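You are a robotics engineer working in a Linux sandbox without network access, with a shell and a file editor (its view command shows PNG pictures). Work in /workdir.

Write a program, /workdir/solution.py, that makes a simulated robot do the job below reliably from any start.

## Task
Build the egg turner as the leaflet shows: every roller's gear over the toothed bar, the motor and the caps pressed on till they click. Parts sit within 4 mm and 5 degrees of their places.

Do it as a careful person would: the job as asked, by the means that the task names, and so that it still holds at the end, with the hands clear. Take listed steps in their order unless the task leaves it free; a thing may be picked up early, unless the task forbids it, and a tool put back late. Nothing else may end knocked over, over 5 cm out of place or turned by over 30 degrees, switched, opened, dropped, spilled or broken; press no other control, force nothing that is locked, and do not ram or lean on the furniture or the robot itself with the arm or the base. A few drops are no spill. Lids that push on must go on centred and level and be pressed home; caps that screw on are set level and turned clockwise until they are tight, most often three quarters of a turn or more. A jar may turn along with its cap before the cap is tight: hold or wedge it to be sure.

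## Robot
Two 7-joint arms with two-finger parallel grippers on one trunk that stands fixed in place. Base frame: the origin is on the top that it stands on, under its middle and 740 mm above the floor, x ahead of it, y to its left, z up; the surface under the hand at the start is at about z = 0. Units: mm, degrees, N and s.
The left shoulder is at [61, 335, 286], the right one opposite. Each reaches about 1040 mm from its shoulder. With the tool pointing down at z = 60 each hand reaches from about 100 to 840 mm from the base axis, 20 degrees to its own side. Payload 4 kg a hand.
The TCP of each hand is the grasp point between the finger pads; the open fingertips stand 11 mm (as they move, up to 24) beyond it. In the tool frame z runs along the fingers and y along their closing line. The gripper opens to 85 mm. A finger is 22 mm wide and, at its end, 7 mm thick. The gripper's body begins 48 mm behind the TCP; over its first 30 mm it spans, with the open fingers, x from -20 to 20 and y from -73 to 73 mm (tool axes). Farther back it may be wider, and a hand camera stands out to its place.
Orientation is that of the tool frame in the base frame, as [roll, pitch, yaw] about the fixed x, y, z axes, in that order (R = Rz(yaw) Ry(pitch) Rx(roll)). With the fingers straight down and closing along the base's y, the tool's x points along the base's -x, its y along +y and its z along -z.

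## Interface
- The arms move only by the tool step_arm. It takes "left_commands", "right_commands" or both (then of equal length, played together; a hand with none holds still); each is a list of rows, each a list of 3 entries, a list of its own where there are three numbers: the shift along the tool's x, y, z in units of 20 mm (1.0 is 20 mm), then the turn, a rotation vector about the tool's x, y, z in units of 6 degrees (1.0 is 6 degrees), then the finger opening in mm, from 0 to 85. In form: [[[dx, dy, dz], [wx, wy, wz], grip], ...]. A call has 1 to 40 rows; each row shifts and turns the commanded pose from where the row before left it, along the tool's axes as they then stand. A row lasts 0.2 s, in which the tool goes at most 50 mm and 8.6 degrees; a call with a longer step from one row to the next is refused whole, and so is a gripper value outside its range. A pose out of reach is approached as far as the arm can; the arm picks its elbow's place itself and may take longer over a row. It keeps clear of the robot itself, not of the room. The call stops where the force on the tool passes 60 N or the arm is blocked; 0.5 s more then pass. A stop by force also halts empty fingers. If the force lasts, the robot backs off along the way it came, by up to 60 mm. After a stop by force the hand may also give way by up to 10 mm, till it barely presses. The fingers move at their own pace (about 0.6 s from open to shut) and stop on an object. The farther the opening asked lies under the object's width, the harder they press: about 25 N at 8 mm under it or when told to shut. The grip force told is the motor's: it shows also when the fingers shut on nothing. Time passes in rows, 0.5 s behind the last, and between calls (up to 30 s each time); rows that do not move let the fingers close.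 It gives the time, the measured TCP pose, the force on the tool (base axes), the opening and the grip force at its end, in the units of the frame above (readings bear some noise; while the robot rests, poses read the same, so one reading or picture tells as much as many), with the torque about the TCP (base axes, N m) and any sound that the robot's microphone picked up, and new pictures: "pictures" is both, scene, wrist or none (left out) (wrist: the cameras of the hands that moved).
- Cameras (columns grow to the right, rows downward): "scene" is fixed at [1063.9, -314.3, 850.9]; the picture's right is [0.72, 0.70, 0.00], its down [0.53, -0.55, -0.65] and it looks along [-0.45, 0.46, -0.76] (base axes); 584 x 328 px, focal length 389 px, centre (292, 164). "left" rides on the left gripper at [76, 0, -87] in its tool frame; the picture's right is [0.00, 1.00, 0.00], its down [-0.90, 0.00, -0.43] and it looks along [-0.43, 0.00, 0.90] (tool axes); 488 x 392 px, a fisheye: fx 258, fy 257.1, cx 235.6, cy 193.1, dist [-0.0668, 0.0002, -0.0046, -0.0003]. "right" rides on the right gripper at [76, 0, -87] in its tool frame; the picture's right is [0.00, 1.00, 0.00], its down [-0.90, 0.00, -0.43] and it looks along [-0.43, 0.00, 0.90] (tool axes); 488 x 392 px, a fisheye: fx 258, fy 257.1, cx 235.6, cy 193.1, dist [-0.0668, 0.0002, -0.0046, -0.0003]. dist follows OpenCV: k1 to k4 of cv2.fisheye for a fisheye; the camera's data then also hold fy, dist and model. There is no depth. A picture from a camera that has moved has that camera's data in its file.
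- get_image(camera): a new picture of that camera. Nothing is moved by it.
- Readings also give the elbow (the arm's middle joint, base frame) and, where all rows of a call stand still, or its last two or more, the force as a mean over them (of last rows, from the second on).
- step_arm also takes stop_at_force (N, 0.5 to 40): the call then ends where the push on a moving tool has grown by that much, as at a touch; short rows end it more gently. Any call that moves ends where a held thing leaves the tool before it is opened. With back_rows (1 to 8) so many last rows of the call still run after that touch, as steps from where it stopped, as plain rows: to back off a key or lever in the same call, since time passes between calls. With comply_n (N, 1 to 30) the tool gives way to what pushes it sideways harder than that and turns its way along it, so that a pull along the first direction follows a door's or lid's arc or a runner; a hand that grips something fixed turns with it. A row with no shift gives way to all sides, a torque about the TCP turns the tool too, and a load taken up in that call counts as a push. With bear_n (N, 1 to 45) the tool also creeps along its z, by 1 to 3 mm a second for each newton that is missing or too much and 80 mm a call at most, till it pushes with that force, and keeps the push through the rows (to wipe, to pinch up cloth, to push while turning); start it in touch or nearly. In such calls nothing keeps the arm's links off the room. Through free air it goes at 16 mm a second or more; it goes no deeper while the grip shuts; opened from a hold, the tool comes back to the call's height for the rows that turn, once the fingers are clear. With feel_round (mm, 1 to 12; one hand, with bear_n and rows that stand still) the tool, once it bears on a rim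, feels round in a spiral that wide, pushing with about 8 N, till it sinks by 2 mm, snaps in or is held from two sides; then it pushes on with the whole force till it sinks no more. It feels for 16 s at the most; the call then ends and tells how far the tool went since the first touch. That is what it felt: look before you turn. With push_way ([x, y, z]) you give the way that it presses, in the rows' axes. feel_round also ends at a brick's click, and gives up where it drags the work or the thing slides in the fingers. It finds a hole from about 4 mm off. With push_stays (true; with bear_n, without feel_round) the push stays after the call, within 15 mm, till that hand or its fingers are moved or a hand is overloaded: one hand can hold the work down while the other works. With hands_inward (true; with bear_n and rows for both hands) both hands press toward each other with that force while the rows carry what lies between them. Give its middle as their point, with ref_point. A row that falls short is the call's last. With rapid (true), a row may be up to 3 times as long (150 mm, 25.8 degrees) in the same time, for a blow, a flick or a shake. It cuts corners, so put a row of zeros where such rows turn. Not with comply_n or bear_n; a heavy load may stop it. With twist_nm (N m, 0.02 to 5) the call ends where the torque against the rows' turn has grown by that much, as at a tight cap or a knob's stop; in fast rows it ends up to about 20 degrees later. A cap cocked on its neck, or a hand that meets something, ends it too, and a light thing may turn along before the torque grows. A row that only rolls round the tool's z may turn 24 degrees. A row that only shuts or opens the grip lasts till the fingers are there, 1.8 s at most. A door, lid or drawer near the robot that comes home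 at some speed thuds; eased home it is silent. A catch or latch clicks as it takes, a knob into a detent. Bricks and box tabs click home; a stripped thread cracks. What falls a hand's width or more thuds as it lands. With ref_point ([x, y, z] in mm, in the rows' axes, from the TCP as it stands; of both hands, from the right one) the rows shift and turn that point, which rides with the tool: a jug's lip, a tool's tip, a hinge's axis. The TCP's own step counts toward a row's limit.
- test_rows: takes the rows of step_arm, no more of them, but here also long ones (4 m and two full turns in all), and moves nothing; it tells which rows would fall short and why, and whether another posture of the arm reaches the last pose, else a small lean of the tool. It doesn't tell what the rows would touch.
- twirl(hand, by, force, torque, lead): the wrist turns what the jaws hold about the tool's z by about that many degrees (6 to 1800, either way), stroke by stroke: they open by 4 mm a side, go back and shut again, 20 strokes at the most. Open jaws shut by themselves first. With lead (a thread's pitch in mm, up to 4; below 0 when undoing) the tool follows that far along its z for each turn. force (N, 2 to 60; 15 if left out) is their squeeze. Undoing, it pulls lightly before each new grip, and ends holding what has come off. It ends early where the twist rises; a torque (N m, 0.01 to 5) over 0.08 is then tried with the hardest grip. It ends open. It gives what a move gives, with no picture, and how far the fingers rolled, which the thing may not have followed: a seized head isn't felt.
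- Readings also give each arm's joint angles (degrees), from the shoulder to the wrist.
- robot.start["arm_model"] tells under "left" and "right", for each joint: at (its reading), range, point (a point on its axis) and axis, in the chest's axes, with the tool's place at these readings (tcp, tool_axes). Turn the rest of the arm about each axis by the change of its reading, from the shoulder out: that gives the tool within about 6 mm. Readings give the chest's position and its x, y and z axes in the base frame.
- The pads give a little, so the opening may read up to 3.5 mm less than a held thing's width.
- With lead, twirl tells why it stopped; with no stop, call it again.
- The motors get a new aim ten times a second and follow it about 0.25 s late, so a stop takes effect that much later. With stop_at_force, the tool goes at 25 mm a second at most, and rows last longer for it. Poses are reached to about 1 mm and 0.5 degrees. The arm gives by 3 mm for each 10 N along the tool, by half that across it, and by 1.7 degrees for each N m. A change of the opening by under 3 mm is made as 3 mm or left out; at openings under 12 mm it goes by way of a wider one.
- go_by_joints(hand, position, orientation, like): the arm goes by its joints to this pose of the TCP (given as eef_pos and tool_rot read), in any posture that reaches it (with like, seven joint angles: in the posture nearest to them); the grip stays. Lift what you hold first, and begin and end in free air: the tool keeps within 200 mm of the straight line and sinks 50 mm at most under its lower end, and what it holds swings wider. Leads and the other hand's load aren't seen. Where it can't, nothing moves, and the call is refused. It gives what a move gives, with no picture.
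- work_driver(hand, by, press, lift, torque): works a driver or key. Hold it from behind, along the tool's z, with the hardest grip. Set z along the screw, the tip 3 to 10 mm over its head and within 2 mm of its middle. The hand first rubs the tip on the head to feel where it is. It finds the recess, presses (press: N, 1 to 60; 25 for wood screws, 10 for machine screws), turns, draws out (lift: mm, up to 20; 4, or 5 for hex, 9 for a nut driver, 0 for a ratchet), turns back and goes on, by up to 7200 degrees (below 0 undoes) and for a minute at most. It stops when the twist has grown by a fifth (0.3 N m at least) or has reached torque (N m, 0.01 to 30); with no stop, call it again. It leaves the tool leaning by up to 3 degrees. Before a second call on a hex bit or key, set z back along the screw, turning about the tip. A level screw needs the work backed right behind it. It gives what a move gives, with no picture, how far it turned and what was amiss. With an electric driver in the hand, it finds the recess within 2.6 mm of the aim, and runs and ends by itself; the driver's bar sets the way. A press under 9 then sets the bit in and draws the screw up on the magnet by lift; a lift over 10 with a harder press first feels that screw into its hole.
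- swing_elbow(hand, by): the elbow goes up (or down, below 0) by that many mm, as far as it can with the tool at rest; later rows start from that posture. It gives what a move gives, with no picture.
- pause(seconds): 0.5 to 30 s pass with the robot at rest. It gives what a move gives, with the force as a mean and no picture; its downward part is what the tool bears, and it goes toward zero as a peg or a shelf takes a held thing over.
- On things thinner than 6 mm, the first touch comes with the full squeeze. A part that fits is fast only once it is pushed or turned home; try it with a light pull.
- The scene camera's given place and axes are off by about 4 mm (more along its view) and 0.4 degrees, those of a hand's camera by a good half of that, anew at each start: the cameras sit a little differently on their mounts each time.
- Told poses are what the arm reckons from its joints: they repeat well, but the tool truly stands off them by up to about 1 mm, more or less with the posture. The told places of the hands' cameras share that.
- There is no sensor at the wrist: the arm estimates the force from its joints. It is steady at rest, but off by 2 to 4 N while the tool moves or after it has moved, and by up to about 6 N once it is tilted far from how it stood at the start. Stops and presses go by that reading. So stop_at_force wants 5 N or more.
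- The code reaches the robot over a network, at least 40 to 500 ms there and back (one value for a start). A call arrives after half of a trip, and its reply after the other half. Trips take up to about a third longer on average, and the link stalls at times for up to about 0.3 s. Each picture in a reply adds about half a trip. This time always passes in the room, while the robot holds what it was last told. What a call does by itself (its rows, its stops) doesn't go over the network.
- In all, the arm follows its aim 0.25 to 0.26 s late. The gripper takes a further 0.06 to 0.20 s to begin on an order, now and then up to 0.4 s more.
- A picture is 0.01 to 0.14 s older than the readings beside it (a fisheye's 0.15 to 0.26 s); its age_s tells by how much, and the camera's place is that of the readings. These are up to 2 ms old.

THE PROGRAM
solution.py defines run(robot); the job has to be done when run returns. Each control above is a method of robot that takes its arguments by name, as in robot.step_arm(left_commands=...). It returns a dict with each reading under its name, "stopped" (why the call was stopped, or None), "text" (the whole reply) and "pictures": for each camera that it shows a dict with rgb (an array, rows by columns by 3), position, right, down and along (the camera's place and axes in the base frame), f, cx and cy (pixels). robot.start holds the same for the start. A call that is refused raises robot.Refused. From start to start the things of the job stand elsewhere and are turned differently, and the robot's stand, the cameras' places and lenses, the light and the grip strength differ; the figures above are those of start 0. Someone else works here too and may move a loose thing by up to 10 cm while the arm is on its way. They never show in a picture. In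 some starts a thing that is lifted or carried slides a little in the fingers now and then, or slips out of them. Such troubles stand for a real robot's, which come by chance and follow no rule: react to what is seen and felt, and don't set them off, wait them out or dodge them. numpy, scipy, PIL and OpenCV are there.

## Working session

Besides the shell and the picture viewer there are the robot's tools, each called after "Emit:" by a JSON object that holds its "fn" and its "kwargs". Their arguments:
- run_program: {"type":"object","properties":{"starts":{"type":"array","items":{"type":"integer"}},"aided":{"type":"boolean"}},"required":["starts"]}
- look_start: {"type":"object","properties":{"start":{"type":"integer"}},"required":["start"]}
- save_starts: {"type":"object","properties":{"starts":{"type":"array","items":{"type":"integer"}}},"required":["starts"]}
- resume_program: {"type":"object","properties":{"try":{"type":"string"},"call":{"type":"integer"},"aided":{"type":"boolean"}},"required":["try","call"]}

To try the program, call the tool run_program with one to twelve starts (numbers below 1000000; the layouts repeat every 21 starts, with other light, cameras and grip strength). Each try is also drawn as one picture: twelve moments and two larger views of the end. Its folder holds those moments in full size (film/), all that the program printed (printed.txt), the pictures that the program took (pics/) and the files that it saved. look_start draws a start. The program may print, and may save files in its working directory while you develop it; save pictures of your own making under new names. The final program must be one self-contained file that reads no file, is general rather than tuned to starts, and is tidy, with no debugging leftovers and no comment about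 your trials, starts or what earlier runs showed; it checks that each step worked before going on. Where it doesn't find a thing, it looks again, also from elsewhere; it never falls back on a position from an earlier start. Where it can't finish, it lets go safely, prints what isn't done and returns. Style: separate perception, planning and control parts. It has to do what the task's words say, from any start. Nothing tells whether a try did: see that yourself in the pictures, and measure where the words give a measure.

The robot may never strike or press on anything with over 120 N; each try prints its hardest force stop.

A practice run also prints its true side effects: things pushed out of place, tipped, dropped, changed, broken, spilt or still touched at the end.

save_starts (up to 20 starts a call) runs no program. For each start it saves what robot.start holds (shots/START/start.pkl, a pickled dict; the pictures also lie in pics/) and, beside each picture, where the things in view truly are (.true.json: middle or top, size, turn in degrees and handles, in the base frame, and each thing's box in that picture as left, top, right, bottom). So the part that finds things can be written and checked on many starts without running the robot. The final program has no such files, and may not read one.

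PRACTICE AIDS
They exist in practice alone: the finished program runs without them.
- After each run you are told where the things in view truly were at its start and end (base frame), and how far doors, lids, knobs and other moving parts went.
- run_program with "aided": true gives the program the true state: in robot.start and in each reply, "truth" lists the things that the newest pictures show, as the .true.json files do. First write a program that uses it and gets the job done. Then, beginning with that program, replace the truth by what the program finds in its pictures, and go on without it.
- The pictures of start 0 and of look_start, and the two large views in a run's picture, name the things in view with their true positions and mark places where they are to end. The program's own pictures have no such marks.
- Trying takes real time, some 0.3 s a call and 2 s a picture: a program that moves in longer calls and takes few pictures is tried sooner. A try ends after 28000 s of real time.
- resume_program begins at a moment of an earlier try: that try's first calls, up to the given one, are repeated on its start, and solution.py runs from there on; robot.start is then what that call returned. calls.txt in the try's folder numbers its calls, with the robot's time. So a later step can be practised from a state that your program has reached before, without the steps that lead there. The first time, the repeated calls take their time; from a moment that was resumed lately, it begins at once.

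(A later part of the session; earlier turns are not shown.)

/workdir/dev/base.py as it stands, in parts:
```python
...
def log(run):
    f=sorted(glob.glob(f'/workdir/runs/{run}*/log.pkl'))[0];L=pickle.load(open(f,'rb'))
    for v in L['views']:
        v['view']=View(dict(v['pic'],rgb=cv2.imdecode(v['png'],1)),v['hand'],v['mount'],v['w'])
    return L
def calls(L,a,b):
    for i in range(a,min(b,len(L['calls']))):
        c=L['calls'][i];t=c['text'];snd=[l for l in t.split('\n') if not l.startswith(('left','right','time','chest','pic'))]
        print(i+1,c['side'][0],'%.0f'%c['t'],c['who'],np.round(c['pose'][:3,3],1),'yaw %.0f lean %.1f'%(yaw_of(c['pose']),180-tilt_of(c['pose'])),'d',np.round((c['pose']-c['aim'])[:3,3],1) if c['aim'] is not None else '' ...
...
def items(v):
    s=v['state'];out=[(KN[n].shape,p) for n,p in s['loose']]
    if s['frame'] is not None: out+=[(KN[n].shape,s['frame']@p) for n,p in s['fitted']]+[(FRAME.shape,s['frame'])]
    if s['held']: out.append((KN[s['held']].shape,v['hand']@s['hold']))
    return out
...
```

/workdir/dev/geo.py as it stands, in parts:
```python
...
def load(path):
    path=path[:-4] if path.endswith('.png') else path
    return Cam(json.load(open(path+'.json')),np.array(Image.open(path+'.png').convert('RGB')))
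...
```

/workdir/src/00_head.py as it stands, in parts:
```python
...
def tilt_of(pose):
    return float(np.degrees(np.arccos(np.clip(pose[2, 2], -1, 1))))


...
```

```bash
cd /workdir; grep -n "Trouble" runs/01[0-3]_start*/printed.txt | grep -v "frame isn't\|go down" | cut -c6-260; cat > dev/t.py <<'E'
from base import *
for r in sorted(glob.glob('/workdir/runs/01[0-3]_start*/log.pkl')):
    L=pickle.load(open(r,'rb'))
    for i,c in enumerate(L['calls']):
        if c['stopped'] and 'force on the tool changed' not in c['stopped']:
            print(r[14:26]);calls(L,i-2,i+1)
E
cd dev; python t.py | cut -c1-300
```

```text
010_start0/printed.txt:79:    raise Trouble(f"a {thing.kind.name} isn't where it was")
010_start0/printed.txt:80:<run_path>.Trouble: a cap isn't where it was
011_start0/printed.txt:44:Trouble: the right arm didn't arrive: stopped in row 3 (right hand): the held thing left the tool; the commanded pose is now the measured one.
011_start0/printed.txt:47:Trouble: the fingers didn't shut on the roller.
011_start0/printed.txt:67:Trouble: there is no way to take the roller.
011_start0/printed.txt:70:Trouble: there is no way to take the roller.
011_start0/printed.txt:73:Trouble: there is no way to take the roller.
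011_start0/printed.txt:76:Trouble: there is no way to take the roller.
011_start0/printed.txt:79:Trouble: there is no way to take the roller.
011_start0/printed.txt:82:Trouble: there is no way to take the roller.
011_start0/printed.txt:95:    raise Trouble(f"the {kind.name} couldn't be fitted")
011_start0/printed.txt:96:<run_path>.Trouble: the roller couldn't be fitted
011_start14/printed.txt:137:Trouble: the fingers didn't shut on the motor.
011_start14/printed.txt:140:Trouble: the fingers didn't shut on the motor.
011_start14/printed.txt:143:Trouble: the fingers didn't shut on the motor.
011_start14/printed.txt:146:Trouble: the fingers didn't shut on the motor.
011_start14/printed.txt:149:Trouble: the fingers didn't shut on the motor.
011_start14/printed.txt:152:Trouble: the fingers didn't shut on the motor.
011_start14/printed.txt:155:Trouble: the fingers didn't shut on the motor.
011_start14/printed.txt:158:Trouble: the fingers didn't shut on the motor.
011_start14/printed.txt:161:Trouble: the fingers didn't shut on the motor.
011_start14/printed.txt:164:Trouble: the fingers didn't shut on the motor.
011_start14/printed.txt:167:Trouble: the fingers didn't shut on the motor.
011_start14/printed.txt:180:    raise Trouble(f"the {kind.name} couldn't be fitted")
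011_start14/printed.txt:181:<run_path>.Trouble: the motor couldn't be fitted
011_start3/printed.txt:146:Trouble: a cap isn't where it was.
011_start3/printed.txt:158:Trouble: the fingers didn't shut on the motor.
011_start3/printed.txt:161:Trouble: the fingers didn't shut on the motor.
011_start3/printed.txt:164:Trouble: the fingers didn't shut on the motor.
011_start3/printed.txt:167:Trouble: the fingers didn't shut on the motor.
011_start3/printed.txt:170:Trouble: the fingers didn't shut on the motor.
011_start3/printed.txt:173:Trouble: the fingers didn't shut on the motor.
011_start3/printed.txt:176:Trouble: the fingers didn't shut on the motor.
011_start3/printed.txt:179:Trouble: the fingers didn't shut on the motor.
011_start3/printed.txt:182:Trouble: the motor has been moved.
011_start3/printed.txt:185:Trouble: the fingers didn't shut on the motor.
011_start3/printed.txt:188:Trouble: the fingers didn't shut on the motor.
011_start3/printed.txt:201:    raise Trouble(f"the {kind.name} couldn't be fitted")
011_start3/printed.txt:202:<run_path>.Trouble: the motor couldn't be fitted
012_start1/printed.txt:73:Trouble: a toothed bar doesn't sit in its place.
012_start10/printed.txt:56:Trouble: a cap isn't where it was.
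012_start10/printed.txt:82:Trouble: a toothed bar doesn't sit in its place.
012_start3/printed.txt:46:Trouble: a cap isn't where it was.
012_start3/printed.txt:58:Trouble: a cap isn't where it was.
012_start4/printed.txt:13:Trouble: a toothed bar doesn't sit in its place.
012_start4/printed.txt:91:Trouble: a toothed bar doesn't sit in its place.
012_start5/printed.txt:43:Trouble: the left arm didn't arrive: stopped in row 4 (left hand): the held thing left the tool; the commanded pose is now the measured one.
013_start12/printed.txt:66:Trouble: a cap isn't where it was.
011_start0/l
117 r 292 feel<pick [ 710.1 -126.7   46.1] yaw 90 lean 0.7 d [ 0.1  0.1 -0.3] w 32.5 F [0.7 0.4 0.3] 
118 r 294 pick<g [ 710.  -126.6   46.1] yaw 90 lean 0.3 d [-0.1  0.1  0. ] w 21.5 F [ 0.6  0.6 -0.1] 
119 r 295 go<pick [ 709.5 -127.    66.1] yaw 90 lean 0.3 d [-0.5 -0.4  0. ] w 0.0 F [-0.1  0.7 -1.1] stopped in row 3 (right hand): the held thing left the tool; the commanded pose is now the measured one
011_start14/
254 l 538 go<settle [449.3 266.1  89.9] yaw 0 lean 0.3 d [ 0.2 -0.5 -0.1] w 16.8 F [-0.2 -1.3  0.2] 
255 l 540 feel<lower [449.4 266.7  85.2] yaw 0 lean 0.3 d [0.3 0.1 7.7] w 16.8 F [-2.2 -1.3  0.3] stopped in row 5 (left hand): the force on the tool changed by as much as was asked; the commanded pose now lies on the row's line, as far along as the tool got
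256 l 543 press<insert [448.8 267.1  77.7] yaw -0 lean 0.2 d [-0.6  0.4 -7.5] w 16.8 F [-1.4 -0.7  0.5] the left tool went since the first touch: [-0.2, 0.4, -0.8] heard: snap stopped in row 8 (left hand): it sank and bears again, or is held from two sides; the commanded pose is now the measured one
012_start1/l
152 l 409 go<lower [449.3 266.8  91.9] yaw 0 lean 0.1 d [ 0.1 -0.2 -0.6] w 16.8 F [ 2.2  0.6 -0.6] 
153 l 411 feel<lower [449.1 266.7  84.6] yaw 0 lean 0.2 d [-0.1 -0.3  6.6] w 16.8 F [0.7 1.6 0.6] stopped in row 6 (left hand): the force on the tool changed by as much as was asked; the commanded pose now lies on the row's line, as far along as the tool got
154 l 413 press<insert [448.2 267.1  76.6] yaw 0 lean 0.3 d [-0.9  0.4 -8. ] w 16.8 F [1.3 1.4 0.1] the left tool went since the first touch: [-1.1, 0.5, -7.3] heard: snap stopped in row 8 (left hand): it sank and bears again, or is held from two sides; the commanded pose is now the measured one
012_start1/l
167 l 439 go<lower [613.1 266.3  92.8] yaw -0 lean 0.0 d [ 0.5 -0.2  0.4] w 16.8 F [-0.8  1.5  1.2] 
168 l 441 feel<lower [613.  266.6  85.3] yaw -0 lean 0.0 d [0.4 0.1 7.4] w 16.8 F [ 0.3  2.1 -2.1] stopped in row 6 (left hand): the force on the tool changed by as much as was asked; the commanded pose now lies on the row's line, as far along as the tool got
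169 l 445 press<insert [612.6 266.8  77.7] yaw -0 lean 0.3 d [-0.4  0.2 -7.6] w 16.8 F [-0.5  2.4 -2. ] the left tool went since the first touch: [-0.3, 0.2, -1.0] heard: snap stopped in row 8 (left hand): it sank and bears again, or is held from two sides; the commanded pose is now the measured one
012_start10/
152 l 406 go<lower [448.9 265.9  91.2] yaw -0 lean 0.1 d [-0.1 -1.2 -0.7] w 16.7 F [ 0.8 -1.6 -0.6] 
153 l 408 feel<lower [449.2 266.5  85. ] yaw -0 lean 0.1 d [ 0.2 -0.6  7.6] w 16.7 F [-0.9 -1.6  1.7] stopped in row 5 (left hand): the force on the tool changed by as much as was asked; the commanded pose now lies on the row's line, as far along as the tool got
154 l 410 press<insert [448.5 267.3  77.1] yaw -0 lean 0.1 d [-0.7  0.8 -7.9] w 16.7 F [-0.3 -0.9  2.8] the left tool went since the first touch: [-0.5, 0.2, -0.9] heard: snap stopped in row 8 (left hand): it sank and bears again, or is held from two sides; the commanded pose is now the measured one
012_start10/
233 r 628 go<lower [609.4  33.2  94.9] yaw -0 lean 9.9 d [0.1 0.  0.1] w 16.7 F [0.4 1.2 2.6] 
234 r 630 feel<lower [609.9  33.6  88.6] yaw -0 lean 9.9 d [0.6 0.4 8.3] w 16.7 F [ 0.4 -0.3  0.9] stopped in row 6 (right hand): the force on the tool changed by as much as was asked; the commanded pose now lies on the row's line, as far along as the tool got
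235 r 636 press<insert [610.8  34.1  80.7] yaw -0 lean 10.2 d [ 0.9  0.5 -7.9] w 16.7 F [-0.9 -0.5  0.8] the right tool went since the first touch: [1.0, 0.9, -1.2] heard: snap stopped in row 8 (right hand): it sank and bears again, or is held from two sides; the commanded pose is now the measured o
012_start2/l
182 l 451 go<lower [449.5  33.7  94.4] yaw -0 lean 9.9 d [ 0.2  0.4 -0. ] w 16.7 F [0.4 0.2 2.2] 
183 l 453 feel<lower [450.1  33.1  87.9] yaw -0 lean 9.9 d [ 0.8 -0.2  8. ] w 16.7 F [-1.   0.8  2.6] stopped in row 6 (left hand): the force on the tool changed by as much as was asked; the commanded pose now lies on the row's line, as far along as the tool got
184 l 456 press<insert [449.2  33.3  79.8] yaw 0 lean 9.9 d [-0.9  0.2 -8.1] w 16.7 F [-0.1  1.1  1.7] the left tool went since the first touch: [-1.1, 0.3, -7.6] heard: snap stopped in row 8 (left hand): it sank and bears again, or is held from two sides; the commanded pose is now the measured one
012_start4/l
182 l 453 go<lower [447.6 267.6  92.9] yaw 0 lean 0.1 d [-0.2  0.2  0. ] w 16.5 F [-0.5 -1.   0.5] 
183 l 455 feel<lower [447.5 266.4  85.7] yaw 0 lean 0.0 d [-0.3 -1.   7.3] w 16.5 F [-0.9 -0.2  1.4] stopped in row 6 (left hand): the force on the tool changed by as much as was asked; the commanded pose now lies on the row's line, as far along as the tool got
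184 l 457 press<insert [446.7 267.5  77.9] yaw 0 lean 0.1 d [-0.8  1.1 -7.8] w 16.5 F [-0.7 -0.3  1.8] the left tool went since the first touch: [-0.5, 0.4, -0.9] heard: snap stopped in row 8 (left hand): it sank and bears again, or is held from two sides; the commanded pose is now the measured one
012_start4/l
227 l 545 go<lower [610.1  34.1  94.6] yaw 0 lean 10.0 d [0.5 0.3 0.1] w 16.8 F [0.  0.3 1. ] 
228 l 546 feel<lower [609.9  33.6  87.7] yaw 0 lean 9.9 d [ 0.3 -0.2  7.7] w 16.8 F [-1.4  1.1  1.9] stopped in row 5 (left hand): the force on the tool changed by as much as was asked; the commanded pose now lies on the row's line, as far along as the tool got
229 l 549 press<insert [609.   33.8  79.8] yaw 0 lean 10.4 d [-0.9  0.2 -7.9] w 16.8 F [0.4 1.2 1.8] the left tool went since the first touch: [-1.3, 0.4, -7.4] heard: snap stopped in row 8 (left hand): it sank and bears again, or is held from two sides; the commanded pose is now the measured one
012_start5/l
128 l 371 pick<g [616.2 380.7  46.3] yaw 0 lean 0.1 d [-0.1  0.   0.1] w 16.1 F [-2.1 -0.8 -0.4] 
129 l 372 go<pick [616.1 381.   66.9] yaw 0 lean 0.1 d [-0.1  0.3  0.6] w 16.1 F [-0.7 -0.1 -1.2] 
130 l 374 go<travel [606.9 364.2 139.9] yaw -5 lean 0.4 d [158.2 300.   35.1] w 0.0 F [-0.5  0.1  1.2] stopped in row 4 (left hand): the held thing left the tool; the commanded pose is now the measured one
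012_start5/l
204 r 542 go<lower [449.8 -16.5  92.7] yaw -1 lean 0.1 d [ 0.7  0.1 -0.5] w 16.9 F [ 1.1 -0.2 -0.5] 
205 r 544 feel<lower [450.2 -16.2  85.9] yaw -1 lean 0.1 d [1.1 0.4 7.2] w 16.9 F [1.1 0.1 1.4] stopped in row 6 (right hand): the force on the tool changed by as much as was asked; the commanded pose now lies on the row's line, as far along as the tool got
206 r 547 press<insert [449.  -16.7  78.2] yaw -1 lean 0.4 d [-1.2 -0.5 -7.7] w 16.9 F [ 2.4 -0.4  0.6] the right tool went since the first touch: [-1.1, -0.7, -7.3] heard: snap stopped in row 8 (right hand): it sank and bears again, or is held from two sides; the commanded pose is now the measured 
013_start12/
211 l 570 go<lower [614.2  32.1  92. ] yaw 0 lean 0.0 d [ 0.6 -0.  -0.5] w 16.8 F [-0.1 -0.6  0.2] 
212 l 572 feel<lower [613.6  32.   86.2] yaw 0 lean 0.0 d [ 0.  -0.1  8.2] w 16.8 F [-1.8  0.   1. ] stopped in row 6 (left hand): the force on the tool changed by as much as was asked; the commanded pose now lies on the row's line, as far along as the tool got
213 l 578 press<insert [614.3  32.4  78.4] yaw -0 lean 0.5 d [ 0.7  0.4 -7.8] w 16.8 F [-1.6 -0.1 -0.4] the left tool went since the first touch: [1.0, 0.2, -1.0] heard: snap stopped in row 8 (left hand): it sank and bears again, or is held from two sides; the commanded pose is now the measured one
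013_start15/
219 l 540 go<lower [531.2 304.9  62.8] yaw -90 lean 0.0 d [-0.3 -0.   0.9] w 50.5 F [-2.8  0.7 -0.4] 
220 l 542 feel<lower [531.6 304.2  58. ] yaw -90 lean 0.1 d [ 0.1 -0.7  8.6] w 50.5 F [-1.4 -0.5 -0.1] stopped in row 5 (left hand): the force on the tool changed by as much as was asked; the commanded pose now lies on the row's line, as far along as the tool got
221 l 545 press<insert [530.6 304.6  52.6] yaw -90 lean 0.8 d [-1.   0.4 -5.4] w 50.5 F [-0.5 -1.1  1.7] the left tool went since the first touch: [-0.8, 0.2, -5.3] stopped in row 8 (left hand): it sank and bears again, or is held from two sides; the commanded pose is now the measured one
013_start17/
200 l 505 go<lower [612.2 267.8  92.8] yaw -0 lean 0.2 d [ 0.2 -0.1  0.5] w 16.7 F [-0.5 -1.5 -0.2] 
201 l 507 feel<lower [612.6 267.4  85.3] yaw -0 lean 0.2 d [ 0.6 -0.5  7.5] w 16.7 F [-0.8 -0.6  1.1] stopped in row 6 (left hand): the force on the tool changed by as much as was asked; the commanded pose now lies on the row's line, as far along as the tool got
202 l 512 press<insert [611.9 267.7  77.7] yaw 0 lean 0.3 d [-0.7  0.3 -7.6] w 16.7 F [ 0.2 -1.1  0.7] the left tool went since the first touch: [-0.4, 0.4, -1.0] heard: snap stopped in row 8 (left hand): it sank and bears again, or is held from two sides; the commanded pose is now the measured one
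013_start29/
158 l 480 go<lower [448.9 266.6  91.9] yaw -0 lean 0.1 d [-0.1 -0.2 -0.3] w 16.7 F [-1.6 -0.4  1.3] 
159 l 482 feel<lower [449.7 266.6  85.2] yaw -0 lean 0.1 d [ 0.7 -0.2  7.5] w 16.7 F [-0.7 -1.3  1.4] stopped in row 6 (left hand): the force on the tool changed by as much as was asked; the commanded pose now lies on the row's line, as far along as the tool got
160 l 485 press<insert [448.4 267.   77.4] yaw -0 lean 0.1 d [-1.3  0.4 -7.8] w 16.7 F [ 0.1 -0.3  1.4] the left tool went since the first touch: [-1.2, 0.3, -7.4] heard: snap stopped in row 8 (left hand): it sank and bears again, or is held from two sides; the commanded pose is now the measured one
013_start35/
158 l 437 go<lower [448.1 266.7  92. ] yaw -1 lean 0.2 d [-0.4 -0.2 -0.3] w 16.9 F [-2.  -1.1 -1.4] 
159 l 439 feel<lower [448.8 267.2  85.7] yaw -1 lean 0.2 d [0.3 0.3 7.9] w 16.9 F [-1.6 -1.5 -0.3] stopped in row 5 (left hand): the force on the tool changed by as much as was asked; the commanded pose now lies on the row's line, as far along as the tool got
160 l 446 press<insert [449.4 267.2  77.6] yaw -0 lean 0.1 d [ 0.6  0.  -8.1] w 16.9 F [ 0.7 -1.1 -0.9] the left tool went since the first touch: [1.1, 0.2, -1.2] heard: snap stopped in row 8 (left hand): it sank and bears again, or is held from two sides; the commanded pose is now the measured one
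013_start37/
201 l 512 go<lower [659.2 218.6  94.7] yaw 0 lean 9.9 d [ 0.2 -0.2  0.1] w 16.9 F [-2.7 -0.5  1.8] 
202 l 514 feel<lower [659.2 218.6  87.2] yaw 0 lean 9.9 d [ 0.2 -0.2  7.1] w 16.9 F [-4.7 -0.8  2.7] stopped in row 6 (left hand): the force on the tool changed by as much as was asked; the commanded pose now lies on the row's line, as far along as the tool got
203 l 520 press<insert [659.2 218.8  79.7] yaw -0 lean 9.8 d [ 0.   0.2 -7.5] w 16.9 F [-3.4 -1.6  0.6] the left tool went since the first touch: [0.1, 0.2, -1.0] heard: snap stopped in row 8 (left hand): it sank and bears again, or is held from two sides; the commanded pose is now the measured one
013_start9/l
187 l 526 go<lower [445.4  33.9  93.9] yaw -0 lean 10.0 d [-0.1 -0.2 -0.1] w 16.9 F [-0.5 -0.8 -0.7] 
188 l 528 feel<lower [445.3  34.1  86.8] yaw -0 lean 10.0 d [-0.2 -0.   7.3] w 16.9 F [-1.8 -1.5 -0.9] stopped in row 6 (left hand): the force on the tool changed by as much as was asked; the commanded pose now lies on the row's line, as far along as the tool got
189 l 537 press<insert [441.5  37.2  79.5] yaw -1 lean 10.5 d [-3.8  3.1 -7.3] w 16.9 F [ 0.9 -1.6 -3. ] the left tool went since the first touch: [-3.7, 3.6, -0.9] heard: snap stopped in row 8 (left hand): it sank and bears again, or is held from two sides; the commanded pose is now the measured on
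```

```bash
cd /workdir; cat > dev/t.py <<'E'
from base import *
R=[]
for r in sorted(glob.glob('/workdir/runs/01[23]_start*/log.pkl')):
    L=pickle.load(open(r,'rb'));C=L['calls']
    for i,c in enumerate(C[:-2]):
        if c['who']=='feel<lower' and 15<c['w']<18 and c['aim'][2,3]>74 and C[i+1]['who'].startswith('press'):
            j=i+1
            while C[j+1]['who'].startswith('press'): j+=1
            e=(C[j]['pose']-c['aim'])[:3,3];d=(c['pose']-c['aim'])[:3,3]
            R.append((c['side'][0],int(c['aim'][0,3]>530),int(c['aim'][1,3]>150),*e[:2],*d,180-tilt_of(c['pose'])))
import collections
G=collections.defaultdict(list)
for r in R: G[r[:3]].append(r[3:])
for k,g in sorted(G.items()):
    g=np.array(g);h=g[:,4]>6
    print(k,len(g),'high',h.sum(),'end med',np.median(g[:,:2],0),'sd',g[:,:2].std(0),'| first stop med',np.median(g[:,2:5],0),'| high end',np.median(g[h,:2],0) if h.any() else '')
E
cd dev; python t.py | cut -c1-300
```

```text
('l', 0, 0) 15 high 2 end med [-0.12 -0.1 ] sd [1.09 0.85] | first stop med [ 0.27 -0.08  1.39] | high end [-2.16  1.64]
('l', 0, 1) 20 high 5 end med [-0.4   0.05] sd [0.51 0.18] | first stop med [ 0.11 -0.04  1.5 ] | high end [-0.64  0.22]
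('l', 1, 0) 17 high 2 end med [ 0.04 -0.31] sd [0.3  0.26] | first stop med [ 0.23 -0.17  1.71] | high end [0.05 0.16]
('l', 1, 1) 19 high 3 end med [ 0.2  -0.12] sd [0.37 0.22] | first stop med [ 0.27 -0.24  1.68] | high end [-0.04 -0.05]
('r', 0, 0) 3 high 1 end med [0.04 0.09] sd [0.12 0.09] | first stop med [0.24 0.04 1.03] | high end [-0.15 -0.07]
('r', 1, 0) 2 high 1 end med [0.89 0.46] sd [0.63 0.46] | first stop med [0.24 0.11 5.12] | high end [1.53 0.91]
```

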